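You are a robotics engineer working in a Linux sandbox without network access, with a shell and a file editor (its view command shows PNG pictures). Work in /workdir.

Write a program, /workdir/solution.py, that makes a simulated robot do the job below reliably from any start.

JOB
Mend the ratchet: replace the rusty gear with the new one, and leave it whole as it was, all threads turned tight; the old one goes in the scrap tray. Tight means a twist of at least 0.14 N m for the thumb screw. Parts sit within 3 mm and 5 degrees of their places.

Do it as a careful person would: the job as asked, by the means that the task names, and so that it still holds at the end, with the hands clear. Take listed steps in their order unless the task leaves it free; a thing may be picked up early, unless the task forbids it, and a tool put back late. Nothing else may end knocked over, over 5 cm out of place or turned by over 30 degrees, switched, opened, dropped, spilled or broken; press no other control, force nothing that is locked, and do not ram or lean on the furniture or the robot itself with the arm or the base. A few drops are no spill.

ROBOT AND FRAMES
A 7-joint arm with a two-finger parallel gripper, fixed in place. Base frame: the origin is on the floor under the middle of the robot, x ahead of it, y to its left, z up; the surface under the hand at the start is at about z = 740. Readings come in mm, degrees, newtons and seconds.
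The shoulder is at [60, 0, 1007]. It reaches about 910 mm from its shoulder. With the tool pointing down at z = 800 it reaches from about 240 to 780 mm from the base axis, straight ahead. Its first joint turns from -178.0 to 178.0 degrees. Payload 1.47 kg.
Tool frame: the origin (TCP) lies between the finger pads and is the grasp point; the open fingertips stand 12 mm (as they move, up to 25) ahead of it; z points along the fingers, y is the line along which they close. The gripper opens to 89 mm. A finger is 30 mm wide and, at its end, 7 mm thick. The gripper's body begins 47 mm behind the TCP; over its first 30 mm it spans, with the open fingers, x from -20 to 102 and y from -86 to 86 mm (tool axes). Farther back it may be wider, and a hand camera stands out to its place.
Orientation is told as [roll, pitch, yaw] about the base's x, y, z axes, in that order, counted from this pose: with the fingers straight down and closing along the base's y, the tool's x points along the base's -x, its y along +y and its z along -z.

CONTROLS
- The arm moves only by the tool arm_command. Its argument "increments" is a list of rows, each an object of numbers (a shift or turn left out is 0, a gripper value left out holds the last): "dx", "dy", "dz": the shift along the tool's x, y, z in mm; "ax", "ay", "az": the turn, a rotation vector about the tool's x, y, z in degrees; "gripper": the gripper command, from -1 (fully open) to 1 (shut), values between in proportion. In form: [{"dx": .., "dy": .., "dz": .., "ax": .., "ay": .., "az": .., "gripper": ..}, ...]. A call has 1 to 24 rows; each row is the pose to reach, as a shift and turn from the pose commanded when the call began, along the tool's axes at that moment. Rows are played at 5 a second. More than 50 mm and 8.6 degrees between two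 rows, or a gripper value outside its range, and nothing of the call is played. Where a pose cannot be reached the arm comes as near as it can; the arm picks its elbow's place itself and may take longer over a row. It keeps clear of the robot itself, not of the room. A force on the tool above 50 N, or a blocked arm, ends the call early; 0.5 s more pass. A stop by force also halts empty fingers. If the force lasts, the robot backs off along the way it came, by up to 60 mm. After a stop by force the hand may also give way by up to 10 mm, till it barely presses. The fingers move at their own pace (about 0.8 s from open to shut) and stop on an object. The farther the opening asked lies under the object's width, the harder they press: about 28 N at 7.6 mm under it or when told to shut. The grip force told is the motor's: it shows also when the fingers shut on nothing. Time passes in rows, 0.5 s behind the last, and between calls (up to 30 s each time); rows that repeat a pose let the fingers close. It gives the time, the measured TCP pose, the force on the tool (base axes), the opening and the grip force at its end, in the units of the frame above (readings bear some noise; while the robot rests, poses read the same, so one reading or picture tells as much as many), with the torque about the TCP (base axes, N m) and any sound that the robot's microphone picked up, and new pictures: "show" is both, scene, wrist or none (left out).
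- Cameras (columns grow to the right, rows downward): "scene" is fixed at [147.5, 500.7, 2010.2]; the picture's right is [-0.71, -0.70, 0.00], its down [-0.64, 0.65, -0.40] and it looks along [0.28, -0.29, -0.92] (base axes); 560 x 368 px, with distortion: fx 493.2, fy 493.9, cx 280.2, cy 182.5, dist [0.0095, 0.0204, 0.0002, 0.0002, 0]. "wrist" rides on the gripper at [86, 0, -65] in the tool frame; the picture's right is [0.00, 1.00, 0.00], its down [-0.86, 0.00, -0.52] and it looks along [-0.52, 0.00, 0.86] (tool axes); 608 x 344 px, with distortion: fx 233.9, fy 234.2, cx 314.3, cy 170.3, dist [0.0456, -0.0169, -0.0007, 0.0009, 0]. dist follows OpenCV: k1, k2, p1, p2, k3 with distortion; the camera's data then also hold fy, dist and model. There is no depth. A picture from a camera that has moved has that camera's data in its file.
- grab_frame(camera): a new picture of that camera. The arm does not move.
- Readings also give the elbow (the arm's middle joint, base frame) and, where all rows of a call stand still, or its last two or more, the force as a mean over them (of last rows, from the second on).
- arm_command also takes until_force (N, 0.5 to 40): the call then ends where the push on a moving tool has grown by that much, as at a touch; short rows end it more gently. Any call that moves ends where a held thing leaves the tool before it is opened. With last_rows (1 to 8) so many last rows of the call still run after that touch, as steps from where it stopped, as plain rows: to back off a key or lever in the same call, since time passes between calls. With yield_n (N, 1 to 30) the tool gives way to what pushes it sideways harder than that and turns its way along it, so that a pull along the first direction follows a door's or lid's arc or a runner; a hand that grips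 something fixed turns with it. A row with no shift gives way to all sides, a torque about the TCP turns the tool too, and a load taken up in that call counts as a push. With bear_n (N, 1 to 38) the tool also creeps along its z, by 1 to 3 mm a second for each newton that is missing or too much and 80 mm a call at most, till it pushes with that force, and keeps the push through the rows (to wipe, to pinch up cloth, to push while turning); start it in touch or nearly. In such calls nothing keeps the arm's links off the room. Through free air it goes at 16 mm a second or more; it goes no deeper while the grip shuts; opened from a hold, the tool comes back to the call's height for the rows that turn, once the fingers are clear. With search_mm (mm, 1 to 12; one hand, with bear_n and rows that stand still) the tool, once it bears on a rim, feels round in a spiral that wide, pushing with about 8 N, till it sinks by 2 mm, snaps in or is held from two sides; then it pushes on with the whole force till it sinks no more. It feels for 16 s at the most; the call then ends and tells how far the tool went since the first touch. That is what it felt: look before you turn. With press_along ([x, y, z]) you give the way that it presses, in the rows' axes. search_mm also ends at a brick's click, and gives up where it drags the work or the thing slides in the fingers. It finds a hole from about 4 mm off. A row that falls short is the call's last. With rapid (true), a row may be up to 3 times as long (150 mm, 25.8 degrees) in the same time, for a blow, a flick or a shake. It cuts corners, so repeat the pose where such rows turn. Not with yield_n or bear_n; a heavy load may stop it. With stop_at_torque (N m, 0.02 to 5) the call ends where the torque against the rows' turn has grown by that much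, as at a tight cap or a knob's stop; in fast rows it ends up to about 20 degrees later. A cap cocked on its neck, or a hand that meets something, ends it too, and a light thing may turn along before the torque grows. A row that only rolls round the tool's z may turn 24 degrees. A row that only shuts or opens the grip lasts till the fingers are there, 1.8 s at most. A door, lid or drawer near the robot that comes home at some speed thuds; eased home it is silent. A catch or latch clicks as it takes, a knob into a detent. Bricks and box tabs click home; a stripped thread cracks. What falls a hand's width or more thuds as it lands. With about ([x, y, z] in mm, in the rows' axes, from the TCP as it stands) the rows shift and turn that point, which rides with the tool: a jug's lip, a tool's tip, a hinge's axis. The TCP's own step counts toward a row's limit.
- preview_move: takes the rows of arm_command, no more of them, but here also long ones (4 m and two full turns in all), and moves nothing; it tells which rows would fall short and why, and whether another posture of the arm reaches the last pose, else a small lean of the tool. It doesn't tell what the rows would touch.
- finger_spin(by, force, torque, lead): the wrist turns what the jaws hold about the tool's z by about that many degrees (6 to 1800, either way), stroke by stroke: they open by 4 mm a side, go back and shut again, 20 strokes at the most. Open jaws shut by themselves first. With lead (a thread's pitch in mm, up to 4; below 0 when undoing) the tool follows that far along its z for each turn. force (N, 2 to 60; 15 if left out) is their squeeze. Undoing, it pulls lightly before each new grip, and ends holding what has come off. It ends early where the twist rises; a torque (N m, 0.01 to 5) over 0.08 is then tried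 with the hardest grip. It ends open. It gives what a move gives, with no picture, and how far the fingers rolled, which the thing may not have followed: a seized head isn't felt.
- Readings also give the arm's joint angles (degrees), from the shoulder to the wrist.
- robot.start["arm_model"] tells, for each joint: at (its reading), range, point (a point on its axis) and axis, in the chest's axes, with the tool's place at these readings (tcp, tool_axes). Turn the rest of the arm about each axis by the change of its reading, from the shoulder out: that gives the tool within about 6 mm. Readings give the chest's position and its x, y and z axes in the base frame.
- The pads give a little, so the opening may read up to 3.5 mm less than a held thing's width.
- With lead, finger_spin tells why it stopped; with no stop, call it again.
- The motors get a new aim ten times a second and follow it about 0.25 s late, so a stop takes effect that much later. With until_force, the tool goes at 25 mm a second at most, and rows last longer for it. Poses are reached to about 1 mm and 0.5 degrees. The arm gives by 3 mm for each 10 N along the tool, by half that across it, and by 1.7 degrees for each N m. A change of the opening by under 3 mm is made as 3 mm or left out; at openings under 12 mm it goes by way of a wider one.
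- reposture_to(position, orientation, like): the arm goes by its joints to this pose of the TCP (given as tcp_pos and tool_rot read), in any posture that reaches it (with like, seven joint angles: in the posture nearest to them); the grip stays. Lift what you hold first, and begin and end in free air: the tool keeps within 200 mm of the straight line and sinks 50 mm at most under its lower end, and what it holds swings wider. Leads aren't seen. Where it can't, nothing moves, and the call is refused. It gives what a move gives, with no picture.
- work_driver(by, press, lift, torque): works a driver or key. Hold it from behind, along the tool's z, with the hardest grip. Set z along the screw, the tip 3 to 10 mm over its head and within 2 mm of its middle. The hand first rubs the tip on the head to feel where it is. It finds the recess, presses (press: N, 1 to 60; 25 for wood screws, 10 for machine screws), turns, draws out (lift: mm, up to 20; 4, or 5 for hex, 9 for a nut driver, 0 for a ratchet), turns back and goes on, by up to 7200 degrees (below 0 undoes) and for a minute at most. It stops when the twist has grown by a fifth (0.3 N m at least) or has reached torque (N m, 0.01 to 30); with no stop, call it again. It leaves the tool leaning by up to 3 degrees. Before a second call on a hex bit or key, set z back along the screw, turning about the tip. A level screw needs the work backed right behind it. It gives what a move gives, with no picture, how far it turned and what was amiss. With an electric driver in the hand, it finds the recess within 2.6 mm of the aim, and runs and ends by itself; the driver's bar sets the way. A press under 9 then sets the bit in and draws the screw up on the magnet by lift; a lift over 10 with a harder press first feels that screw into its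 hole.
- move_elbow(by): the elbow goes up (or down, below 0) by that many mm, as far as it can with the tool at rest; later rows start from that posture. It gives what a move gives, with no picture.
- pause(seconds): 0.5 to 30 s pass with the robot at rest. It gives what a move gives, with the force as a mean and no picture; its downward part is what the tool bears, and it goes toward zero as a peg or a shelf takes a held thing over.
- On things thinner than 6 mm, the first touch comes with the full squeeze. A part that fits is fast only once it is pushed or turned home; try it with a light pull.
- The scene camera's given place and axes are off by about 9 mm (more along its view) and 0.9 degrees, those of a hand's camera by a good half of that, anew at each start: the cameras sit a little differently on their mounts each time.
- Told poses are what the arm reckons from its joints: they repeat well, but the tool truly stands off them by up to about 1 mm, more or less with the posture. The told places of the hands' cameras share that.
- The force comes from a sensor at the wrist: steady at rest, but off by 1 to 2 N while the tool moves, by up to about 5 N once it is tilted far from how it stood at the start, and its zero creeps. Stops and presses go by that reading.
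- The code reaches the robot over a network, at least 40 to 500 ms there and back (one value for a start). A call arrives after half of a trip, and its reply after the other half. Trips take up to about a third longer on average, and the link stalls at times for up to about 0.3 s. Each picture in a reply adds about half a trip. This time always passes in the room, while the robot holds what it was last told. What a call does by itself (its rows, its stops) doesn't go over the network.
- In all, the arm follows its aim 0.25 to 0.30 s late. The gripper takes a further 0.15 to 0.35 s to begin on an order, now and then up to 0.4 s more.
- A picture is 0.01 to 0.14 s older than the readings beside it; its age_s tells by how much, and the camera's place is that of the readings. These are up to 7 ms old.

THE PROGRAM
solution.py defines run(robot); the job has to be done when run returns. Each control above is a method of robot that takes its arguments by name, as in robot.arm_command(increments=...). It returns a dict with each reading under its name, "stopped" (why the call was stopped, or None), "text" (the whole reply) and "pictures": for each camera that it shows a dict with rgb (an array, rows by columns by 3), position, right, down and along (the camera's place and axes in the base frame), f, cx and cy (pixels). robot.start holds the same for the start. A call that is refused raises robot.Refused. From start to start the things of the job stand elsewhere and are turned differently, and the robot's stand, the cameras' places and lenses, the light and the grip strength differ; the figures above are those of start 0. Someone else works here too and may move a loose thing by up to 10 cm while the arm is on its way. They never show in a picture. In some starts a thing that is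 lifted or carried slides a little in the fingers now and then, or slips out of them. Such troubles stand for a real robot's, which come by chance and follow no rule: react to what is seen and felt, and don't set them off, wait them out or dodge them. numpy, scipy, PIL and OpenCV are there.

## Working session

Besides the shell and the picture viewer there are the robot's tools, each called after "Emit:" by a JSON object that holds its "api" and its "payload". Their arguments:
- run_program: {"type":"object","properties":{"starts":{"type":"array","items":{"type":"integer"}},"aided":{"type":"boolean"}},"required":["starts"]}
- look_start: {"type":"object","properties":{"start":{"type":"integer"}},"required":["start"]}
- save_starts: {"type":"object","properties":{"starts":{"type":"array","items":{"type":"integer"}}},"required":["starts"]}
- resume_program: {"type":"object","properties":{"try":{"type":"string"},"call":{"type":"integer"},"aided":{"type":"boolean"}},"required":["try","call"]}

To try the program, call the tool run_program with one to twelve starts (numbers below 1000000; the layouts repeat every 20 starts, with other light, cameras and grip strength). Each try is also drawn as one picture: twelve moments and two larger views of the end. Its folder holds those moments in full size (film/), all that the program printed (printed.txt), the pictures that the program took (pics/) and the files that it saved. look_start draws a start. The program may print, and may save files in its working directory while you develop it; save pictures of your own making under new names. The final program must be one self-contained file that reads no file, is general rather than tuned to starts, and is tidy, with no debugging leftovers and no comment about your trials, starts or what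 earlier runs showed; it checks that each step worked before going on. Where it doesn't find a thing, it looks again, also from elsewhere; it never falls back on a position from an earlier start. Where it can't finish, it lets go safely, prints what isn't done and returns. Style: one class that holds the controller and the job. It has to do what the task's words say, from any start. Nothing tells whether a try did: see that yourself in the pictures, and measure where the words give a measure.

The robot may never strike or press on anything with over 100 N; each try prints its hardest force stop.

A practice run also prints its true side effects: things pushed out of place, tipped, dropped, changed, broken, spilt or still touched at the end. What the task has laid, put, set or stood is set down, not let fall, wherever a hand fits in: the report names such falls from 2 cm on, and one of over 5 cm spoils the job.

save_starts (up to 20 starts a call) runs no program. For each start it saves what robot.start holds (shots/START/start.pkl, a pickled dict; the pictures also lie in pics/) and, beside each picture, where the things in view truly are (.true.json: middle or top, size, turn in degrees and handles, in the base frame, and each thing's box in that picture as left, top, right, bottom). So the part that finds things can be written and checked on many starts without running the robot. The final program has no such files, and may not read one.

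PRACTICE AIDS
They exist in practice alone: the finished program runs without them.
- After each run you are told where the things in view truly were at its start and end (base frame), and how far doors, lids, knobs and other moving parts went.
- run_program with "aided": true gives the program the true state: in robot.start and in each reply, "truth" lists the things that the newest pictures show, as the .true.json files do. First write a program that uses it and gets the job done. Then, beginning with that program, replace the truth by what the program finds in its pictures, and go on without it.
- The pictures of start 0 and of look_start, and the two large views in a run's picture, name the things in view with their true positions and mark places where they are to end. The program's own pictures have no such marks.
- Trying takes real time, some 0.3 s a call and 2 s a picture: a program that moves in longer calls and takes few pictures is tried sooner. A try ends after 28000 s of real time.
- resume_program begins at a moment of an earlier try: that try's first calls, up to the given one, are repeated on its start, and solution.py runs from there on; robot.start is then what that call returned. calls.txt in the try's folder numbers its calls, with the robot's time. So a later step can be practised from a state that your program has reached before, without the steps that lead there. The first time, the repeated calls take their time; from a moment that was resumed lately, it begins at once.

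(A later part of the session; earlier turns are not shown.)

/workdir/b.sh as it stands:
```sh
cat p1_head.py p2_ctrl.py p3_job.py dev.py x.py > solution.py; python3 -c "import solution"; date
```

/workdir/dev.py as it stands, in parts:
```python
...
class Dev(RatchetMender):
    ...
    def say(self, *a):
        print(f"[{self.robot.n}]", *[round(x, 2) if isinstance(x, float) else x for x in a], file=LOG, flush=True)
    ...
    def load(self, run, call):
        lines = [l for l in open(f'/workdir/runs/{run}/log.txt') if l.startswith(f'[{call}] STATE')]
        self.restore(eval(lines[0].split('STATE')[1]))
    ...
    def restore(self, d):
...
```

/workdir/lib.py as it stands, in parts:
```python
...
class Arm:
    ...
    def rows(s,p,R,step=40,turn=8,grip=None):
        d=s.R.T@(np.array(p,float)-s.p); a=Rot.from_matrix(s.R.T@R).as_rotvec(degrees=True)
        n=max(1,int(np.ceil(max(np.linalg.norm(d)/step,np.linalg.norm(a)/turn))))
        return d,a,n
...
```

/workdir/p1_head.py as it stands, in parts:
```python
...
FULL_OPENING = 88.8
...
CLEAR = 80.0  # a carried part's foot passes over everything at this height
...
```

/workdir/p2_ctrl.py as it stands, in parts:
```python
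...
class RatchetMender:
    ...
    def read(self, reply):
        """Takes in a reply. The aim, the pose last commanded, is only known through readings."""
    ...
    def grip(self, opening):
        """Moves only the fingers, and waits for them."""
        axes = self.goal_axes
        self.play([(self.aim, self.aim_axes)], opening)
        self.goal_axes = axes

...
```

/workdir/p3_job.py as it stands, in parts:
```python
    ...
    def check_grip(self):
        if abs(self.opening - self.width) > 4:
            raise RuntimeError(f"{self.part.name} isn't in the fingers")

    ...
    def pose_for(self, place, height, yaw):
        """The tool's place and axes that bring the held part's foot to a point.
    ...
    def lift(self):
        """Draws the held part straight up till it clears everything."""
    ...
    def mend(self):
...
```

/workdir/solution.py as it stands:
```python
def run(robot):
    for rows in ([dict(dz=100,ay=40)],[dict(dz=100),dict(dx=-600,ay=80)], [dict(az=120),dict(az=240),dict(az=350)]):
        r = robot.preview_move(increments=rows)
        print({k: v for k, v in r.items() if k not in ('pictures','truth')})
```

```bash
cd /workdir && sed -n 1,330p p3_job.py
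```

```text
    def survey(self):
        self.find_ratchet()
        self.measure()
        for screw in self.screws:
            screw.pose, screw.foot = self.seat_of(screw), SCREW_SEAT
        self.cover.pose, self.cover.foot = self.ratchet, BODY_TOP
        self.old_gear.pose, self.old_gear.foot = self.ratchet, POCKET_FLOOR

    def seat_of(self, screw):
        return np.r_[placed(self.ratchet, (screw.seat, 0)), 0]

    def see_body(self):
        """Measures the open ratchet anew, as it has some play in its cradle."""
        view = self.look_at(self.ratchet, 115, self.along(), back=15)
        pose, share = fit_pose([view], BODY_EDGES, self.bench, self.ratchet)
        self.say('body', pose, share)
        if share < 0.6:
            raise RuntimeError("the ratchet's open head can't be made out")
        self.ratchet = pose

    # ------------------------------------------------------------ finding loose things

    def lookouts(self, places=LOOKOUTS):
        """Pictures from high up that between them cover the bench round the ratchet."""
        for place in places:
            yield self.look_at(placed(self.ratchet, place), 300, self.along())

    def take_stock(self):
        """Finds the tray and the new gear, and keeps the pictures to tell later changes by."""
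        self.first_views = list(self.lookouts())
        self.locate_tray(self.first_views)
        for view in chain(self.first_views, self.lookouts(FAR_LOOKOUTS)):
            found = search(view, GEAR_SKETCH, self.bench, placed(self.ratchet, (40, -70)), 450, 2.5,
                           np.arange(0, 90, 20), 45)
            self.say('stock', [(round(s, 2), within(self.ratchet, p[:2]).round()) for s, p in found[:3]])
            if any(score > 0.55 and self.spot(self.new_gear, pose, 0) for score, pose in found[:2]):
                return
        raise RuntimeError("the new gear can't be found")

    def tray_in(self, view, centre, half, least):
        score, pose = search(view, TRAY_SKETCH, self.bench, centre, half, 4, np.arange(0, 180, 10), 90)[0]
        self.say('tray', score, pose)
        self.tr('scrap tray')
        return pose if score > least else None

    def locate_tray(self, views=()):
        for view in chain(views, self.lookouts(LOOKOUTS + FAR_LOOKOUTS)):
            tray = self.tray_in(view, placed(self.ratchet, (-100, -60)), 360, 0.45)
            if tray is not None:
                self.tray = tray
                return
        raise RuntimeError("the scrap tray can't be found")

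    def bare_place(self):
        """A place on the robot's side of the holder where nothing lies on the bench."""
        view = self.look_at(placed(self.ratchet, (330, -200)), 260, self.along())

        def clutter(place):
            image, seen = plan_view(view, np.r_[place, self.ratchet[2]], (-70, -55), (85, 55), 3, self.bench)
            colours = shades(image)[seen]
            if seen.mean() < 0.8:
                return np.inf
            self.say('clutter', np.percentile(np.linalg.norm(colours - np.median(colours, 0), axis=1), 99))
            return max(12, np.percentile(np.linalg.norm(colours - np.median(colours, 0), axis=1), 99))

        return min(placed(self.ratchet, PARKING), key=clutter)

    def spot(self, part, pose, foot):
        """Looks closely for an upright part near a pose, and notes it. True if it is there."""
        view, level = self.look_at(pose, 115, self.along(), back=15), self.bench + foot
        fitted, share = fit_pose([view], part.edges, level, pose)
        self.say('spot', part.name, fitted, share)
        if share < 0.68:
            ground = GROUNDS.get(foot, BENCH)
            score, pose = match(view, part.sketch, level, pose, 70, 2, np.arange(0, part.period, 10), ground)
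            _, pose = match(view, part.sketch, level, pose, 6, 1, pose[2] + np.arange(-6, 7, 3), ground)
            fitted, share = fit_pose([view], part.edges, level, pose)
            self.say('  or', score, fitted, share)
            self.tr(part)
            if score < 0.45 or share < part.share:
                part.astray = True
                return False
        part.pose, part.foot, part.lean, part.astray = fitted, foot, np.zeros(3), False
        self.tr(part)
        return True

    def study(self, part, place):
        """Looks from three sides for a part that may lie any way; gives the best fit."""
        frame = np.r_[place[:2], self.ratchet[2]]
        views = [self.look_at(placed(frame, shift), 130, self.along(quarter))
                 for quarter, shift in ((1, (20, 0)), (1, (-60, -100)), (3, (-20, 0)))]
        for twin in self.parts:
            if twin is not part and twin.stances is part.stances:
                points = corners(twin.sketch)
                for view in views:
                    hide(view, np.c_[placed(twin.pose, 1.2 * points[:, :2]), points[:, 2] + twin.foot + self.bench])
        fits = [fit_free_pose(views, part.sketch, *pose)
                for pose in likely_poses(views, part, self.over(place, 0))[:16]]
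        return max(((share * ((corners(part.sketch) @ axes[2]).min() + foot[2] > self.bench - 4), foot, axes)
                    for share, foot, axes in fits), key=lambda fit: fit[0])

    def leads(self, part):
        """Places to look for a part: where it was last, then where the bench has changed."""
        yield part.pose[:2]
        places = changes(self.first_views, self.lookouts(), self.ratchet, self.bench + 12)
        others = np.array([other.pose[:2] for other in self.parts if other is not part])
        places.sort(key=lambda place: np.linalg.norm(place - part.pose[:2])
                    + 100 * (np.linalg.norm(others - place, axis=1).min() < 35))
        self.say('leads', within(self.ratchet, part.pose[:2]), [within(self.ratchet, p).round() for p in places])
        yield from places[:8]
        yield self.ratchet[:2]

    def seek(self, part):
        """Finds a part that is astray, and notes how it lies."""
        fits = []
        for place in self.leads(part):
            fits.append(self.study(part, place))
            self.say('study', within(self.ratchet, place), fits[-1][0], fits[-1][1], np.degrees(np.arccos(fits[-1][2][2, 2])))
            if fits[-1][0] > 0.64:
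                break
        share, foot, axes = max(fits, key=lambda fit: fit[0])
        self.tr(part)
        if share < 0.48:
            raise RuntimeError(f"{part.name} can't be found")
        tilt = np.degrees(np.arccos(np.clip(axes[2, 2], -1, 1)))
        part.astray = tilt > 5
        part.lean = leaning(tilt * part.astray, bearing(axes[:, 2]))
        part.pose = np.r_[foot[:2], bearing(rotation(part.lean).T @ axes[:, 0])]
        part.foot = foot[2] - self.bench

    def locate(self, part):
        """Finds a part, and stands it up if it has toppled."""
        for _ in range(4):
            if not part.astray and self.spot(part, part.pose, part.foot):
                return
            self.seek(part)
            if np.linalg.norm(part.lean) < 40 or not part.sides:
                return
            self.stand_up(part)
        raise RuntimeError(f"{part.name} doesn't stay upright")

    def stands_at(self, part, place, foot):
        return not part.astray and np.linalg.norm(part.pose[:2] - place[:2]) < 4 and abs(part.foot - foot) < 9

    def shortfall(self, part, place, axes, width, opening):
        """How much higher than a pose the tool has to be to keep off all things but the part."""
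        points = place + hand_points(width, opening) @ axes.T
        blocks = [(pose, *block) for pose, blocks in (
            (self.ratchet, RATCHET_BLOCKS), (self.holder, HOLDER_BLOCKS), (self.tray, TRAY_BLOCKS))
            for block in blocks]
        blocks += [(other.pose, shape, other.foot + top) for other in self.parts if other is not part
                   for shape, _, top, *_ in other.sketch]
        ground = np.max([top * inside(placed(pose, shape), points, 1.5) for pose, shape, top in blocks], 0)
        return max((self.bench + ground + 1 - points[:, 2]).max(), 0)

    # ------------------------------------------------------------ handling a part

    def fit_in_hand(self, view, part, guesses, spread=(3, 1.5, 3, 0.5, 4, 2)):
        """The part's foot and tilt in the hand's axes as a picture shows them, and how surely."""
        if part.held_edges is None:
            return guesses[0], 1.0
        hand = self.axes @ HAND

        def scene(x):
            return [(seen_from(view, self.tcp + hand @ x[:3], hand @ rotation(x[3:])), part.held_edges)]

        fits = [fit_edges(scene, guess, spread, (6, 4, 3, 2) if any(spread) else ()) for guess in guesses]
        pose, (share,) = max(fits, key=lambda fit: fit[1])
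        self.say('in hand', part.name, spread, pose, share)
        self.tr(part)
        return pose, share

    def reckon_hold(self, part):
        """The part's foot and tilt in the hand's axes, going by where both stand."""
        hand = self.axes @ HAND
        turn = self.yaw + 180 + wrap(part.pose[2] - self.yaw - 180, part.period)
        tilt = Rotation.from_matrix(hand.T @ rotation(part.lean) @ rotation((0, 0, turn)))
        return np.r_[(self.over(part.pose, part.foot) - self.tcp) @ hand, tilt.as_rotvec(degrees=True)]

    def grip_pose(self, part, yaw, back=0):
        """The tool's place and axes for gripping a part along its axis, or `back` mm short of that."""
        axes = tool_axes(yaw, part.lean)
        return self.over(part.pose, part.foot) - (part.hold + back) * axes[:, 2], axes

    def reach_for(self, part, yaw):
        """Puts the open fingers round a part, and makes sure that it is between them."""
        (above, _), (place, axes) = self.grip_pose(part, yaw, 36), self.grip_pose(part, yaw)
        self.travel(above, max(above[2] - self.bench, 115), yaw, part.width + 17)
        self.move(above, axes)
        if self.settle(place, until_force=6):
            self.move(self.aim - axes[:, 2])
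        self.held = self.reckon_hold(part)
        guesses = [self.held + (0, 0, z, 0, 0, 0) for z in (0, 3)]
        self.seen, share = self.fit_in_hand(self.look(), part, guesses)
        if share < 0.5 or np.linalg.norm([(self.seen - self.held)[:2], (self.tcp - place)[1:]], axis=1).max() > 4:
            part.astray = True
            raise RuntimeError(f"{part.name} isn't as it was seen")

    def fetch(self, part):
        """Grips a part along its axis, from a side where the hand has room."""
        behind = within(self.ratchet, part.pose[:2])[1] > 40
        yaw = self.along() - 45 * behind  # keeps the hand off the leaflet
        yaw += wrap(part.pose[2] + 180 - yaw, part.period)
        yaws = yaw + np.array([0, 90, -90, 180] + [45, -45, 135] * (part.period != 90))
        self.say('room', [round(self.shortfall(part, *self.grip_pose(part, y), part.width, part.width + 17), 1) for y in yaws])
        self.reach_for(part, min(yaws, key=lambda yaw: max(
            2, self.shortfall(part, *self.grip_pose(part, yaw), part.width, part.width + 17))))
        self.take(part, part.width)
        self.held[1] = self.seen[1] = 0
        self.seen, _ = self.fit_in_hand(self.look(), part, [self.seen])

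    def take(self, part, width):
        self.grip(0)
        self.part, self.width = part, width
        self.check_grip()

    def check_grip(self):
        if abs(self.opening - self.width) > 4:
            raise RuntimeError(f"{self.part.name} isn't in the fingers")

    def check_hold(self):
        """Looks whether the held part has slid down or tilted, and allows for it if so."""
        self.check_grip()
        if self.seen is None:
            return
        view, part = self.look(), self.part
        _, before = self.fit_in_hand(view, part, [self.seen], (0,) * 6)
        for tilts, spread in (((0,), (0.4, 0.4, 5, 0.1, 0.3, 0.5)), ((0, -8, 8), (3, 1, 4, 0.3, 4, 2))):
            if before < 0.68:
                guesses = [self.seen + (-tilt * part.hold / 90, 0, -slide, 0, tilt, 0)
                           for slide in (0, 4, 8) for tilt in tilts]
                seen, share = self.fit_in_hand(view, part, guesses, spread)
                if share > max(before + 0.25, 0.6):
                    self.say('SLID', seen - self.seen)
                    self.held, self.seen = self.held + seen - self.seen, seen
                    return

    def pose_for(self, place, height, yaw):
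        """The tool's place and axes that bring the held part's foot to a point.

        The part is upright there, unless the tool has to lean outward to reach so far.
        """
        foot = self.over(place, height)
        hand = tool_axes(yaw) @ HAND @ rotation(self.held[3:]).T
        lean = np.degrees(max(overreach(foot - hand @ self.held[:3]), 0) / WRIST_UP)
        hand = rotation(np.r_[turned(bearing(foot - SHOULDER)) @ (0, -lean), 0]) @ hand
        return foot - hand @ self.held[:3], hand @ HAND

    @property
    def foot(self):
        """The held part's foot: its place on the bench and its height."""
        return self.tcp + self.axes @ HAND @ self.held[:3] - (0, 0, self.bench)

    def lift(self):
        """Draws the held part straight up till it clears everything."""
        up = np.array([0, 0, 1.0])
        if self.move(self.aim + min(25, CLEAR - self.foot[2]) * up, step=5, until_force=12):
            self.check_grip()
            raise RuntimeError(f"{self.part.name} doesn't come free")
        self.move(*self.pose_for(self.foot, CLEAR, self.yaw), step=15)
        self.check_grip()

    def carry(self, place, yaw, height):
        """Lifts the held part, takes it to a place and there down to a height."""
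        self.lift()
        for level in (CLEAR, height):
            stopped = self.move(*self.pose_for(place, level, yaw), step=25, rest=1)
            self.check_hold()
            if stopped:
                raise RuntimeError(f"{self.part.name} met something on the way")

    def lower(self, place, yaw, height, force=4):
        """Lowers the held part gently toward a height till it touches; gives its foot's height then."""
        self.move(*self.pose_for(place, height - 6, yaw), step=2, until_force=force)
        self.check_grip()
        self.say('lowered', self.foot, height)
        self.tr(self.part)
        return self.foot[2]

    def insert(self, place, yaw, rim_height, seat):
        """Puts the held part into a hole, feeling for it if it lands on the rim."""
        self.carry(place, yaw, rim_height + 8)
        for reach in (2, 4, 5):
            self.settle(*self.pose_for(place, rim_height + 3, yaw), until_force=4)
            if self.lower(place, yaw, seat) > rim_height - 2:
                self.play([(self.aim, self.aim_axes)] * 3, bear_n=8, search_mm=reach,
                          press_along=list(-self.aim_axes[2]))
                self.say('searched', self.foot)
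                self.tr(self.part)
            elif self.foot[2] > seat + 2.5:
                self.lower(place, yaw, seat, force=6)
            self.check_grip()
            if self.foot[2] < rim_height - 3:
                return
            self.move(self.aim + (0, 0, 12), step=4)
            self.check_hold()
        raise RuntimeError(f"{self.part.name} doesn't go in")

    def release(self, foot, astray=False):
        """Lets go of the part where it stands, and draws the hand straight back."""
        part, self.part = self.part, None
        part.pose = np.r_[self.foot[:2], self.yaw + 180 + self.held[5]]
        part.foot, part.lean, part.astray = foot, np.zeros(3), astray
        self.grip(self.opening + 17)
        self.move(self.aim - 35 * self.aim_axes[:, 2])

    def free_hand(self):
        """After a trouble: puts back what the hand still holds, and leaves it open and clear."""
        part = self.part
        self.read(self.robot.pause(seconds=2))
        if part is not None and self.opening > 4:
            try:
                self.move(self.aim + (0, 0, 2))
                self.insert(part.pose, self.yaw, part.foot + 20, part.foot)
            except RuntimeError:
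                self.move(self.aim - (0, 0, self.foot[2] + 6), step=3, until_force=4)
            self.release(part.foot, astray=True)
        elif part is not None:
            self.part, part.astray, part.pose = None, True, np.r_[self.foot[:2], 0]
        if self.height < 115:
            self.grip(max(self.opening, 38))
            self.rise(115, until_force=15)

    # ------------------------------------------------------------ standing up a toppled part

    def side_grips(self, part):
        """Ways to grip a toppled part from above: their cost, the tool's pose, the width.

        A grip is the better the deeper it is and the less the tool must lean to right the part.
```

```bash
cd /workdir && sed -n 331,600p p3_job.py; cat dev.py; cat x.py; cat lg.sh
```

```text
        """
        axis, foot = rotation(part.lean)[:, 2], self.over(part.pose, part.foot)
        yaws = bearing(-axis) + np.arange(0, 360, 20 if axis[2] < -0.98 else 180)
        for (height, width), yaw, lean, aside in product(part.sides, yaws, (0, 14, 25, -20), (0, -8, 8)):
            axes = tool_axes(yaw, leaning(lean, yaw + 180))
            place = foot + height * axis - axes @ (aside, 0, tip_reach(width) - 10)
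            higher = self.shortfall(part, place, axes, width, part.breadth + 12)
            tilt = bearing((axis @ axes @ HAND)[::-2]) - part.slack
            cost = (0.3 * higher ** 2 + abs(aside) / 2 + abs(lean) / 10 + 3 * max(overreach(place), 0)
                    + (0.6 * tilt if -part.slack < tilt < MOST_LEAN else 60) + height * part.slack / 50)
            yield cost, place + (0, 0, higher), axes, height, width

    def stand_up(self, part):
        """Picks up a toppled part and stands it up, or else lays it where it is easier to grip."""
        spare = self.bare_place()
        cost, place, axes, height, width = min(self.side_grips(part), key=lambda grip: grip[0])
        self.say('side grip', cost, place, yaw_and_lean(axes), height, width)
        self.travel(place, 125, yaw_and_lean(axes)[0], part.breadth + 12)
        self.move(self.aim, axes)
        self.move(place + (0, 0, 12), step=5, until_force=4)
        if self.settle(place, step=3, until_force=4):
            self.move(self.aim + (0, 0, 1))
        hand = self.axes @ HAND
        tilt = bearing((rotation(part.lean)[:, 2] @ hand)[::-2])
        x, _, z = (self.over(part.pose, part.foot) - self.tcp) @ hand
        self.held, self.seen = np.array([x, 0, z, 0, tilt, 0]), None
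        self.say('side hold', self.held, self.held[:3] + height * rotation(self.held[3:])[:, 2])
        self.tr(part)
        self.take(part, width)
        self.peek(part)
        firm = z + height * np.cos(np.radians(tilt)) > 2 - tip_reach(width)
        standing = firm and 0 < tilt < MOST_LEAN + part.slack
        if standing and not part.slack:
            try:
                hole = placed(self.holder, (part.hole, 0))
                self.insert(hole, self.turn_to_lean(hole), HOLDER_TOP, HOLDER_TOP - THREAD)
                return self.release(HOLDER_TOP - THREAD)
            except RuntimeError as trouble:
                self.check_grip()
                print(f"Trouble: {trouble}.")
                standing = False
        self.lay_down(spare, min(tilt, MOST_LEAN) if standing else MOST_LEAN * (abs(tilt) > 135))

    def turn_to_lean(self, place):
        """Takes the held part over a place; gives a yaw at which the tool can lean as needed there."""
        for turn in (-45, -15, -75):
            self.travel(place, 125, self.ratchet[2] + turn + 180 * (self.held[4] < 0))
            self.check_grip()
            if self.in_reach(*(self.pose_for(place, height, self.yaw) for height in (CLEAR, 0))):
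                return self.yaw
        raise RuntimeError(f"the arm can't lean far enough to stand up {self.part.name}")

    def lay_down(self, place, lean):
        """Sets a part that is gripped from the side on the bench, with the tool leaning."""
        lowest = (corners(self.part.sketch) @ rotation((0, self.held[4] - lean, 0))[2]).min()
        self.held = np.r_[self.held[:3] + lowest * rotation((0, lean, 0))[:, 2], 0, lean, 0]
        yaw = self.turn_to_lean(place)
        self.carry(place, yaw, 30)
        self.lower(place, yaw, 0)
        self.release(0, astray=True)

    # ------------------------------------------------------------ the steps of the job

    def spin(self, screw, by, **options):
        """Turns a thumb screw down (or up, below 0) for a while; gives why it stopped."""
        if self.part is None:
            self.settle(self.over(screw.pose, SCREW_SEAT + screw.hold + 2), tool_axes(self.yaw))
        reply = self.read(self.robot.finger_spin(by=by, force=15, lead=PITCH * np.sign(by), **options))
        screw.foot = np.clip(screw.foot - PITCH * reply["fingers rolled"] / 360, SCREW_SEAT, THREAD_START)
        return reply["stopped"] or ""

    def comes_out(self):
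        """Pulls lightly at the gripped thumb screw. True if it follows."""
        return not self.move(self.aim + (0, 0, 7), step=1, until_force=4)

    def unscrew(self, screw):
        """Undoes a thumb screw and holds it. The last turn is made with a light pull."""
        self.reach_for(screw, self.along())
        bias = self.seen - self.held
        for _ in range(4):
            left = 360 * (THREAD_START - screw.foot) / PITCH - 220
            if left > 90 and abs(self.opening - screw.width) > 4:
                self.spin(screw, -min(left, 1800))
        for _ in range(8):
            self.grip(screw.width + 12)
            self.settle(self.over(screw.pose, THREAD_START + screw.hold), tool_axes(self.along() - 30))
            self.grip(0)
            self.move(self.aim + (0, 0, 1.5), tool_axes(self.along() + 140))
            if self.comes_out():
                break
        else:
            raise RuntimeError(f"{screw.name} doesn't come out")
        self.part, self.width, screw.foot = screw, screw.width, THREAD_START
        self.check_grip()
        guesses = [np.array([0, 0, -screw.hold - z, 0, 0, 0]) for z in (0, 3, 6)]
        self.seen, _ = self.fit_in_hand(self.look(), screw, guesses, (1.5, 1.5, 3, 0.5, 1, 0.1))
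        self.held = self.seen - bias * (1, 1, 0, 0, 1, 0)

    def in_its_hole(self, screw):
        return self.stands_at(screw, self.seat_of(screw), THREAD_START)

    def take_out(self, screw):
        """Undoes a thumb screw and stands it in the holder."""
        hole, foot = placed(self.holder, (screw.hole, 0)), HOLDER_TOP - THREAD
        if not self.in_its_hole(screw):
            self.locate(screw)
        if self.stands_at(screw, hole, foot):
            return
        if self.in_its_hole(screw):
            self.unscrew(screw)
        else:
            self.fetch(screw)
        self.insert(hole, self.along(), HOLDER_TOP, foot)
        self.release(foot)
        if not self.spot(screw, screw.pose, foot) or not self.stands_at(screw, hole, foot):
            raise RuntimeError(f"{screw.name} doesn't stand in the holder")

    def take_cover_off(self):
        place = self.bare_place()
        self.locate(self.cover)
        self.fetch(self.cover)
        self.carry(place, self.along(), 30)
        if self.lower(place, self.along(), 0) > 8:
            raise RuntimeError("something lies where the cover was to go")
        self.release(0)

    def scrap_old_gear(self):
        gear = self.old_gear
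        self.locate_tray()
        if not self.stands_at(gear, self.ratchet, POCKET_FLOOR):
            if self.scrapped():
                return
            self.locate(gear)
        self.fetch(gear)
        for _ in range(3):
            place = self.tray[:2] * (1 - np.clip(overreach(self.over(self.tray, CLEAR)), 0, 15) / 780)
            self.carry(place, self.along(), 40)
            tray = self.tray_in(self.look(), self.tray, 180, 0.36)
            if tray is None or np.linalg.norm(tray[:2] - self.tray[:2]) < 20:
                break
            self.tray = tray
        if self.lower(place, self.along(), TRAY_FLOOR) > TRAY_FLOOR + 14:
            raise RuntimeError("the rusty gear doesn't reach the tray's floor")
        self.release(TRAY_FLOOR)
        self.locate_tray()
        if not self.scrapped():
            raise RuntimeError("the rusty gear isn't in the tray")

    def scrapped(self):
        """Looks whether the rusty gear stands or lies on the tray's floor."""
        gear = self.old_gear
        if gear.astray or not self.spot(gear, gear.pose, gear.foot):
            self.seek(gear)
        middle = np.r_[gear.pose[:2], gear.foot] + rotation(gear.lean)[:, 2] * WHEEL_TOP
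        return (np.abs(within(self.tray, middle[:2])) < (56, 41)).all() and middle[2] < TRAY_FLOOR + 26

    def fit_new_gear(self):
        gear = self.new_gear
        self.see_body()
        self.locate(gear)
        self.fetch(gear)
        self.insert(self.ratchet, self.along(), BODY_TOP, POCKET_FLOOR)
        self.release(POCKET_FLOOR)
        if not self.spot(gear, gear.pose, gear.foot) or not self.stands_at(gear, self.ratchet, POCKET_FLOOR):
            raise RuntimeError("the new gear doesn't sit in the ratchet")

    def fit_cover(self):
        cover, holes = self.cover, [(x, 0) for x in SCREW_PLACES]
        if cover.foot == 0 and not cover.astray:
            self.see_body()
        self.locate(cover)
        self.fetch(cover)
        self.carry(self.ratchet, self.along(), CLEAR - 2)
        for height in (GEAR_TOP, BODY_TOP + 3):
            self.settle(*self.pose_for(self.ratchet, height, self.along()), step=3, until_force=4)
        if self.lower(self.ratchet, self.along(), BODY_TOP) > BODY_TOP + 8:
            raise RuntimeError("the cover doesn't go on")
        self.release(BODY_TOP)
        if not self.spot(cover, self.ratchet, BODY_TOP):
            raise RuntimeError("the cover isn't on the ratchet")
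        self.say('cover off by', (placed(cover.pose, holes) - placed(self.ratchet, holes)).ravel())
        if np.linalg.norm(placed(cover.pose, holes) - placed(self.ratchet, holes), axis=1).max() > 1.6:
            raise RuntimeError("the cover's holes aren't over the threads")

    def start_screw(self, screw):
        """Puts a thumb screw in and gives it the first turns."""
        self.locate(screw)
        if self.in_its_hole(screw):
            self.reach_for(screw, self.along())
        else:
            self.fetch(screw)
            place = (self.seat_of(screw)[:2] + placed(self.cover.pose, (screw.seat, 0))) / 2
            self.insert(place, self.along(), BODY_TOP + PLATE, THREAD_START)
        screw.pose, screw.foot, screw.lean, screw.astray = self.seat_of(screw), THREAD_START, np.zeros(3), False
        self.spin(screw, 720, torque=TIGHT)
        self.part = None
        self.rise(115)

    def tighten(self, screw):
        """Turns a thumb screw down till the twist is reached twice running, and checks its height."""
        if not self.in_its_hole(screw):
            self.start_screw(screw)
        self.reach_for(screw, self.along())
        stops = 0
        for _ in range(7):
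            if stops < 2:
                stop = self.spin(screw, 360 if stops else 1800, torque=TIGHT)
                stops = stops + 1 if "torque asked" in stop or "too hard" in stop else 0
        screw.foot = SCREW_SEAT
        self.reach_for(screw, self.along())
        proud = (self.seen - self.held)[2]
        self.say('seated', self.seen - self.held)
        self.rise(115)
        if proud > 1.5:
            screw.foot += proud
            self.take_out(screw)
        if proud > 1.5 or stops < 2:
            raise RuntimeError(f"{screw.name} doesn't come tight on the cover")

    def attempt(self, step, *parts):
        """Does a step, starting it anew after a trouble. True if it has worked."""
        for _ in range(5):
            try:
                step(*parts)
                self.say('DONE', step.__name__)
                self.state()
                return True
            except (RuntimeError, self.robot.Refused) as trouble:
                print(f"Trouble: {trouble}.")
                self.say('TROUBLE', step.__name__, trouble)
                self.state()
                self.free_hand()
        return False

    def mend(self):
        inner, outer = self.screws
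        steps = [("finding the ratchet", self.survey),
                 ("finding the tray and the new gear", self.take_stock),
                 ("taking out the outer thumb screw", self.take_out, outer),
                 ("taking out the inner thumb screw", self.take_out, inner),
                 ("taking off the cover", self.take_cover_off),
                 ("putting the rusty gear in the scrap tray", self.scrap_old_gear),
                 ("fitting the new gear", self.fit_new_gear),
                 ("putting the cover on", self.fit_cover),
                 ("putting in the inner thumb screw", self.start_screw, inner),
                 ("putting in the outer thumb screw", self.start_screw, outer),
                 ("tightening the outer thumb screw", self.tighten, outer),
                 ("tightening the inner thumb screw", self.tighten, inner)]
        del steps[:self.first]
        while steps and self.attempt(*steps[0][1:]):
            steps.pop(0)
        self.rise(200)
        if steps:
            print("Not done: " + "; ".join(step[0] for step in steps) + ".")
        else:
            print("The ratchet is mended.")

import pickle, time
np.set_printoptions(precision=2, suppress=True, linewidth=220)
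LOG = open('log.txt', 'w')
class Spy:
    def __init__(s, robot):
        s.r = robot; s.start = robot.start; s.Refused = robot.Refused; s.n = 0; s.truth = {}
        if 'wrist' not in (s.start.get('pictures') or {}): s.start = dict(s.start, pictures=robot.grab_frame(camera='wrist')['pictures'])
    def __getattr__(s, name):
        f = getattr(s.r, name)
        def call(**k):
            t0 = time.time(); r = f(**k); s.n += 1
            if r.get('truth'):
                seen = {}
                for t in r['truth']:
                    if 'centre' in t: seen.setdefault(t['name'], []).append((t['centre'], t.get('yaw'), t.get('tilt')))
                s.truth.update(seen)
            if 'tcp_pos' in r:
                a = {x: y for x, y in k.items() if x not in ('increments', 'position', 'orientation', 'like')}
                extra = [l for l in r['text'].split('\n') if not l.startswith(('time_s', 'tcp_pos', 'tool_rot', 'wrist_', 'gripper_', 'joint', 'elbow', 'chest', 'mean force'))]
                extra = [l.replace('the force on the tool changed by as much as was asked', 'TOUCH').replace("; the commanded pose now lies on the row's line, as far along as the tool got", '') for l in extra]
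                print(f"    #{s.n} {name} {len(k.get('increments', []))} {a} t{r['time_s']} {r['tcp_pos']} {r['tool_rot']} F{r['wrist_force']} T{r['wrist_torque'][2]} w{r['gripper_width']}/{r['gripper_force']} j{r['joint angles'][2]},{r['joint angles'][6]} e{r['elbow'][2]:.0f} ({time.time()-t0:.0f}s)", *extra, file=LOG, flush=True)
            return r
        return call
class Dev(RatchetMender):
    shots = []
    first = 0
    def free_hand(self):
        lost = self.part is not None and abs(self.opening - self.part.width) >= 4
        p = self.part
        if lost: self.look('lost'); self.tr(p)
        super().free_hand()
        if lost: self.look('lost2'); self.tr(p)
    def say(self, *a):
        print(f"[{self.robot.n}]", *[round(x, 2) if isinstance(x, float) else x for x in a], file=LOG, flush=True)
    def tr(self, *names):
        for n in names:
            if not isinstance(n, str): n = {'the cover': 'cover plate', 'the rusty gear': 'rusty gear', 'the new gear': 'new gear'}.get(n.name, 'thumb screw')
            if self.robot.truth: self.say('   TRUTH', n, self.robot.truth.get(n))
    def picture(self):
        r = self.robot.grab_frame(camera="wrist"); d = dict(r['pictures']['wrist'])
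        d.update(name=f"{self.robot.n} {self.label}", w=self.opening, mount=self.mount.copy(), bench=self.bench, truth=r.get('truth'), ratchet=self.ratchet, held=self.held)
        self.shots.append(d)
        return d
    def look(self, name=''):
        import sys
        self.label = name or ' '.join(sys._getframe(k).f_code.co_name for k in (1, 2))
        v = super().look(); self.shots[-1].update(tcp=self.tcp, axes=self.axes)
        return v
    def peek(self, p):
        self.look('peek'); self.tr(p)
    def state(self):
        r = lambda v: np.round(v, 3).tolist() if isinstance(v, (np.ndarray, np.floating)) else v
        st = {k: r(getattr(self, k)) for k in ('mount', 'bench', 'ratchet', 'holder', 'tray', 'held', 'seen')}
        st['parts'] = [(r(getattr(p, 'pose', None)), r(getattr(p, 'foot', 0))) for p in self.parts()]
        st['part'] = [i for i, p in enumerate(self.parts()) if p is self.part]
        self.say('STATE', st)
    def load(self, run, call):
        lines = [l for l in open(f'/workdir/runs/{run}/log.txt') if l.startswith(f'[{call}] STATE')]
        self.restore(eval(lines[0].split('STATE')[1]))
    def parts(self): return self.screws + [self.cover, self.old_gear, self.new_gear]
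    def restore(self, d):
        A = lambda v: np.array(v) if isinstance(v, list) else v
        for k, v in d.items():
            if k == 'parts':
                for p, (pose, foot) in zip(self.parts(), v): p.pose, p.foot = A(pose), foot
            elif k == 'threaded':
                pass
            elif k == 'part': self.part = self.parts()[v[0]] if v else None
            else: setattr(self, k, A(v))
def run(robot):
    m = Dev(Spy(robot))
    try:
        experiment(m)
    except Exception as e:
        import traceback; traceback.print_exc(file=LOG); print('FAILED', repr(e))
    finally:
        m.state(); pickle.dump(m.shots, open('shots.pkl', 'wb')); LOG.flush()
NAMES={'the cover': 'cover plate', 'the rusty gear': 'rusty gear', 'the new gear': 'new gear'}
def drop(m,target,rng,lo=0.0,hi=1.0):
    part=m.part; m.lift()
    goal,axes=m.pose_for(target,CLEAR,m.yaw); start=m.aim.copy()
    n=int(np.linalg.norm(goal-start)/25)+1; k=int(rng.uniform(lo,hi)*n)
    rows=[]
    for i in range(1,n+1):
        sh=m.aim_axes.T@((goal-start)*i/n)
        rows.append(dict(dx=float(sh[0]),dy=float(sh[1]),dz=float(sh[2]),gripper=1.0 if i<k-2 else float(1-2*(part.width+5)/FULL_OPENING)))
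    m.read(m.robot.arm_command(increments=rows[:24])); m.part=None
    m.read(m.robot.pause(seconds=8))
    name=NAMES.get(part.name,'thumb screw'); m.robot.truth.pop(name,None)
    for v in m.lookouts(): m.shots[-1]['name']+=' far '+part.name
    T=m.robot.truth.get(name) or []
    if name=='thumb screw': T=[t for t in T if all(np.linalg.norm(np.array(t[0][:2])-q)>3 for q in m.others)] or T
    m.say('DROP',part.name,T,[within(m.ratchet,t[0][:2]).round() for t in T])
    if T:
        p=np.array(T[0][0]); m.others.append(p[:2])
        for q in (1,2,3):
            m.look_at(p,130,m.along(q),back=35); m.shots[-1]['name']+=' near '+part.name; m.shots[-1]['target']=T[0]
def experiment(m):
    rng=np.random.default_rng(int(abs(m.tcp[0]*1000+m.tcp[1]*10)))
    m.survey(); m.state()
    m.others=[m.seat_of(m.screws[1])[:2]]
    for s in m.screws:
        m.unscrew(s); drop(m,placed(m.holder,(s.hole,0)),rng,0.25,1)
    m.state()
    m.fetch(m.cover); drop(m,placed(m.ratchet,(190,-210)),rng,0.1,0.8)
    m.locate_tray()
    m.fetch(m.old_gear); drop(m,m.tray,rng,0.2,1)
    m.fetch(m.new_gear); drop(m,m.ratchet,rng,0.7,1.3)
grep -v STATE runs/$1/log.txt | awk -v a=${2:-0} -v b=${3:-9999} '{n=$1; gsub(/[^0-9]/,"",n); if (n+0>=a && n+0<=b) print}' | sed -e "s/finger_spin 0 {'force': 15, /SPIN /" -e 's/arm_command/A/' -e 's/the twist at the wrist rose to the torque asked for/TWIST/' -e "s/, 'lead': -*1.0//" -e "s/, 'torque': 0.2//" -e 's/it has come off its thread and is still held/OFF/' -e 's/fingers rolled/r/' -e "s/'until_force'/uf/" -e 's/ ([0-9]*s)//' -e 's/   TRUTH/T/' -e 's/thumb screw/scr/' -e 's/\.0\b//g' | grep -v "  before" | cut -c1-${4:-210}
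```

```bash
cd /workdir && python3 - <<'E'
s=open('dev.py').read()
s=s.replace("""        st['parts'] = [(r(getattr(p, 'pose', None)), r(getattr(p, 'foot', 0))) for p in self.parts()]
        st['part'] = [i for i, p in enumerate(self.parts()) if p is self.part]""","""        st['parts'] = [(r(p.pose), r(p.foot), r(p.lean), bool(p.astray)) for p in self.parts]
        st['part'] = [i for i, p in enumerate(self.parts) if p is self.part]
        st['width'] = self.width
        if self.first_views and not self.saved:
            self.saved = True; pickle.dump(self.first_views, open('first.pkl', 'wb'))""")
s=s.replace("    first = 0\n","    first = 0\n    saved = False\n    drops = {}\n")
s=s.replace("""        self.restore(eval(lines[0].split('STATE')[1]))
    def parts(self): return self.screws + [self.cover, self.old_gear, self.new_gear]
""","""        self.restore(eval(lines[0].split('STATE')[1]))
        self.first_views = pickle.load(open(f'/workdir/runs/{run}/first.pkl', 'rb'))
    def carry(self, place, yaw, height):
        part = self.part
        plan = self.drops.get(part.name)
        if plan and self.seen is not None:
            how = plan.pop(0)
            if how is not None:
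                self.lift()
                goal, axes = self.pose_for(place, CLEAR, self.yaw); start = self.aim.copy()
                n = min(int(np.linalg.norm(goal - start) / 25) + 1, 20); k = int(how * n); rows = []
                for i in range(1, n + 1):
                    sh = self.aim_axes.T @ ((goal - start) * i / n)
                    rows.append(dict(dx=float(sh[0]), dy=float(sh[1]), dz=float(sh[2]), gripper=1.0 if i < k - 2 else float(1 - 2 * (part.width + 5) / FULL_OPENING)))
                self.read(self.robot.arm_command(increments=rows + rows[-1:] * 3))
                self.grip(0); self.say('DROP', part.name, how)
                self.check_grip()
        super().carry(place, yaw, height)
""")
s=s.replace("for p, (pose, foot) in zip(self.parts(), v): p.pose, p.foot = A(pose), foot","for p, (pose, foot, lean, astray) in zip(self.parts, v): p.pose, p.foot, p.lean, p.astray = A(pose), foot, A(lean), astray")
s=s.replace("self.parts()[v[0]]","self.parts[v[0]]")
open('dev.py','w').write(s)
E
cat > x.py <<'E'
def experiment(m):
    rng = np.random.default_rng(int(abs(m.tcp[0] * 1000 + m.tcp[1] * 10)))
    u = lambda a, b: float(rng.uniform(a, b))
    m.drops = {'the outer thumb screw': [u(.25, 1)], 'the inner thumb screw': [u(.25, 1)], 'the cover': [u(.1, .8)], 'the rusty gear': [u(.2, .8)], 'the new gear': [u(.2, 1)]}
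    m.mend()
E
grep -n "parts()" dev.py; sh b.sh; ls runs | tail -5; ls runs/$(ls runs | tail -1)
```

```text
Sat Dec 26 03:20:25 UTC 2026
023_start29
023_start30
023_start32
023_start35
024_start0
calls.txt
film
film.png
pics
printed.txt
solution.py
```

```bash
cd /workdir && python3 - <<'E'
s=open('p3_job.py').read()
s=s.replace("""        if share < 0.5 or np.linalg.norm([(self.seen - self.held)[:2], (self.tcp - place)[1:]], axis=1).max() > 4:
""","""        if share < 0.5 or max(map(np.linalg.norm, ((self.seen - self.held)[:2], self.tcp - place))) > 4:
""")
open('p3_job.py','w').write(s)
E
sh b.sh; python3 -m pyflakes solution.py 2>/dev/null | head
```

```text
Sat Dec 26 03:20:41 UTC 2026
```

Emit:
{"api": "run_program", "payload": {"starts": [0,5,14,19], "aided": true}}

```text
start 0: the program ran to its end; ended at 1734 s after 599 calls; force stops 0; side effects: none; picture: runs/025_start0/film.png
truly, at the start (base frame, mm): new gear middle [524.0, 116.0, 767.0], turned 5.0 degrees; cover plate middle [630.0, 183.0, 785.0], turned -90.0 degrees; thumb screw middle [630.0, 232.0, 791.0], turned -90.0 degrees; thumb screw middle [630.0, 138.0, 791.0], turned -90.0 degrees; rusty gear middle [630.0, 190.0, 786.0], turned -90.0 degrees; scrap tray top [462.0, 342.0, 744.0], turned 152.0 degrees; scrap tray middle [462.0, 342.0, 752.0], turned 152.0 degrees; ratchet body middle [630.0, 17.0, 765.0], turned -90.0 degrees
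truly, at the end (base frame, mm): new gear middle [630.0, 190.0, 786.0], turned 0.0 degrees; cover plate middle [631.0, 183.0, 785.0], turned -90.0 degrees; thumb screw middle [630.0, 232.0, 791.0], turned 6.0 degrees; thumb screw middle [630.0, 138.0, 791.0], turned 140.0 degrees; rusty gear middle [461.0, 336.0, 771.0], turned -90.0 degrees; scrap tray top [462.0, 342.0, 744.0], turned 152.0 degrees; ratchet body middle [630.0, 16.0, 765.0], turned -90.0 degrees; ratchet leaflet middle [826.0, 39.0, 873.0], turned -92.0 degrees; scrap tray middle [462.0, 342.0, 752.0], turned 152.0 degrees
Trouble: the outer thumb screw isn't in the fingers.
Trouble: the inner thumb screw isn't in the fingers.
Trouble: the cover isn't in the fingers.
Trouble: the rusty gear isn't in the fingers.
Trouble: the new gear isn't in the fingers.
The ratchet is mended.

start 5: the program ran to its end; ended at 2329 s after 834 calls; force stops 0; side effects: none; picture: runs/025_start5/film.png
truly, at the start (base frame, mm): new gear middle [616.0, 75.0, 767.0], turned 131.0 degrees; cover plate middle [730.0, -67.0, 785.0], turned -90.0 degrees; thumb screw middle [730.0, -18.0, 791.0], turned -90.0 degrees; thumb screw middle [730.0, -112.0, 791.0], turned -90.0 degrees; rusty gear middle [730.0, -60.0, 786.0], turned -90.0 degrees; scrap tray top [780.0, 140.0, 744.0], turned -90.0 degrees; scrap tray middle [780.0, 140.0, 752.0], turned -90.0 degrees; ratchet body middle [730.0, -233.0, 765.0], turned -90.0 degrees
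truly, at the end (base frame, mm): new gear middle [730.0, -61.0, 786.0], turned -180.0 degrees; cover plate middle [730.0, -68.0, 785.0], turned -90.0 degrees; thumb screw middle [730.0, -18.0, 791.0], turned 29.0 degrees; thumb screw middle [730.0, -112.0, 791.0], turned 76.0 degrees; rusty gear middle [767.0, 116.0, 771.0], turned 90.0 degrees; scrap tray top [780.0, 140.0, 744.0], turned -90.0 degrees; ratchet body middle [730.0, -234.0, 765.0], turned -90.0 degrees; ratchet leaflet middle [952.0, -210.0, 873.0], turned -87.0 degrees; scrap tray middle [780.0, 140.0, 752.0], turned -90.0 degrees
Trouble: the outer thumb screw isn't in the fingers.
Trouble: the outer thumb screw isn't in the fingers.
Trouble: the inner thumb screw isn't in the fingers.
Trouble: the cover isn't in the fingers.
Trouble: the rusty gear isn't in the fingers.
Trouble: the new gear isn't in the fingers.
The ratchet is mended.

start 14: the program ran to its end; ended at 1278 s after 561 calls; force stops 0; side effects: none; picture: runs/025_start14/film.png
truly, at the start (base frame, mm): new gear middle [546.0, -70.0, 767.0], turned -109.0 degrees; cover plate middle [680.0, -117.0, 785.0], turned -90.0 degrees; thumb screw middle [680.0, -68.0, 791.0], turned -90.0 degrees; thumb screw middle [680.0, -162.0, 791.0], turned -90.0 degrees; rusty gear middle [680.0, -110.0, 786.0], turned -90.0 degrees; scrap tray top [730.0, 90.0, 744.0], turned -90.0 degrees
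truly, at the end (base frame, mm): new gear middle [546.0, -70.0, 767.0], turned -109.0 degrees; cover plate middle [680.0, -117.0, 785.0], turned -89.0 degrees; thumb screw middle [565.0, -275.0, 768.0], turned -36.0 degrees; thumb screw middle [590.0, -282.0, 748.0], turned 34.0 degrees; rusty gear middle [680.0, -110.0, 786.0], turned -90.0 degrees; scrap tray top [730.0, 90.0, 744.0], turned -90.0 degrees; ratchet body middle [680.0, -283.0, 765.0], turned -90.0 degrees; ratchet leaflet middle [874.0, -242.0, 873.0], turned -93.0 degrees
Trouble: the outer thumb screw isn't in the fingers.
Trouble: the outer thumb screw isn't in the fingers.
Trouble: the inner thumb screw isn't in the fingers.
Trouble: the inner thumb screw isn't in the fingers.
Trouble: the inner thumb screw isn't in the fingers.
Trouble: the inner thumb screw isn't in the fingers.
Trouble: the inner thumb screw isn't in the fingers.
Not done: taking out the inner thumb screw; taking off the cover; putting the rusty gear in the scrap tray; fitting the new gear; putting the cover on; putting in the inner thumb screw; putting in the outer thumb screw; tightening the outer thumb screw; tightening the inner thumb screw.

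start 19: the program ran to its end; ended at 2160 s after 731 calls; force stops 0; side effects: none; picture: runs/025_start19/film.png
truly, at the start (base frame, mm): new gear middle [426.0, -314.0, 767.0], turned 145.0 degrees; cover plate middle [504.0, -458.0, 785.0], turned -135.0 degrees; thumb screw middle [539.0, -423.0, 791.0], turned -135.0 degrees; thumb screw middle [472.0, -489.0, 791.0], turned -135.0 degrees; rusty gear middle [509.0, -453.0, 786.0], turned -135.0 degrees; scrap tray top [640.0, -339.0, 744.0], turned 83.0 degrees
truly, at the end (base frame, mm): new gear middle [509.0, -452.0, 786.0], turned 135.0 degrees; cover plate middle [503.0, -458.0, 785.0], turned -135.0 degrees; thumb screw middle [538.0, -423.0, 791.0], turned -104.0 degrees; thumb screw middle [472.0, -489.0, 791.0], turned 98.0 degrees; rusty gear middle [647.0, -341.0, 771.0], turned -135.0 degrees; scrap tray top [648.0, -339.0, 744.0], turned 86.0 degrees; ratchet body middle [386.0, -575.0, 765.0], turned -135.0 degrees; ratchet leaflet middle [556.0, -733.0, 873.0], turned -138.0 degrees; scrap tray middle [648.0, -339.0, 752.0], turned 86.0 degrees
Trouble: the outer thumb screw isn't in the fingers.
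Trouble: the inner thumb screw isn't in the fingers.
Trouble: the inner thumb screw isn't in the fingers.
Trouble: the inner thumb screw isn't in the fingers.
Trouble: the cover isn't in the fingers.
Trouble: the rusty gear isn't in the fingers.
Trouble: the new gear isn't in the fingers.
The ratchet is mended.
```

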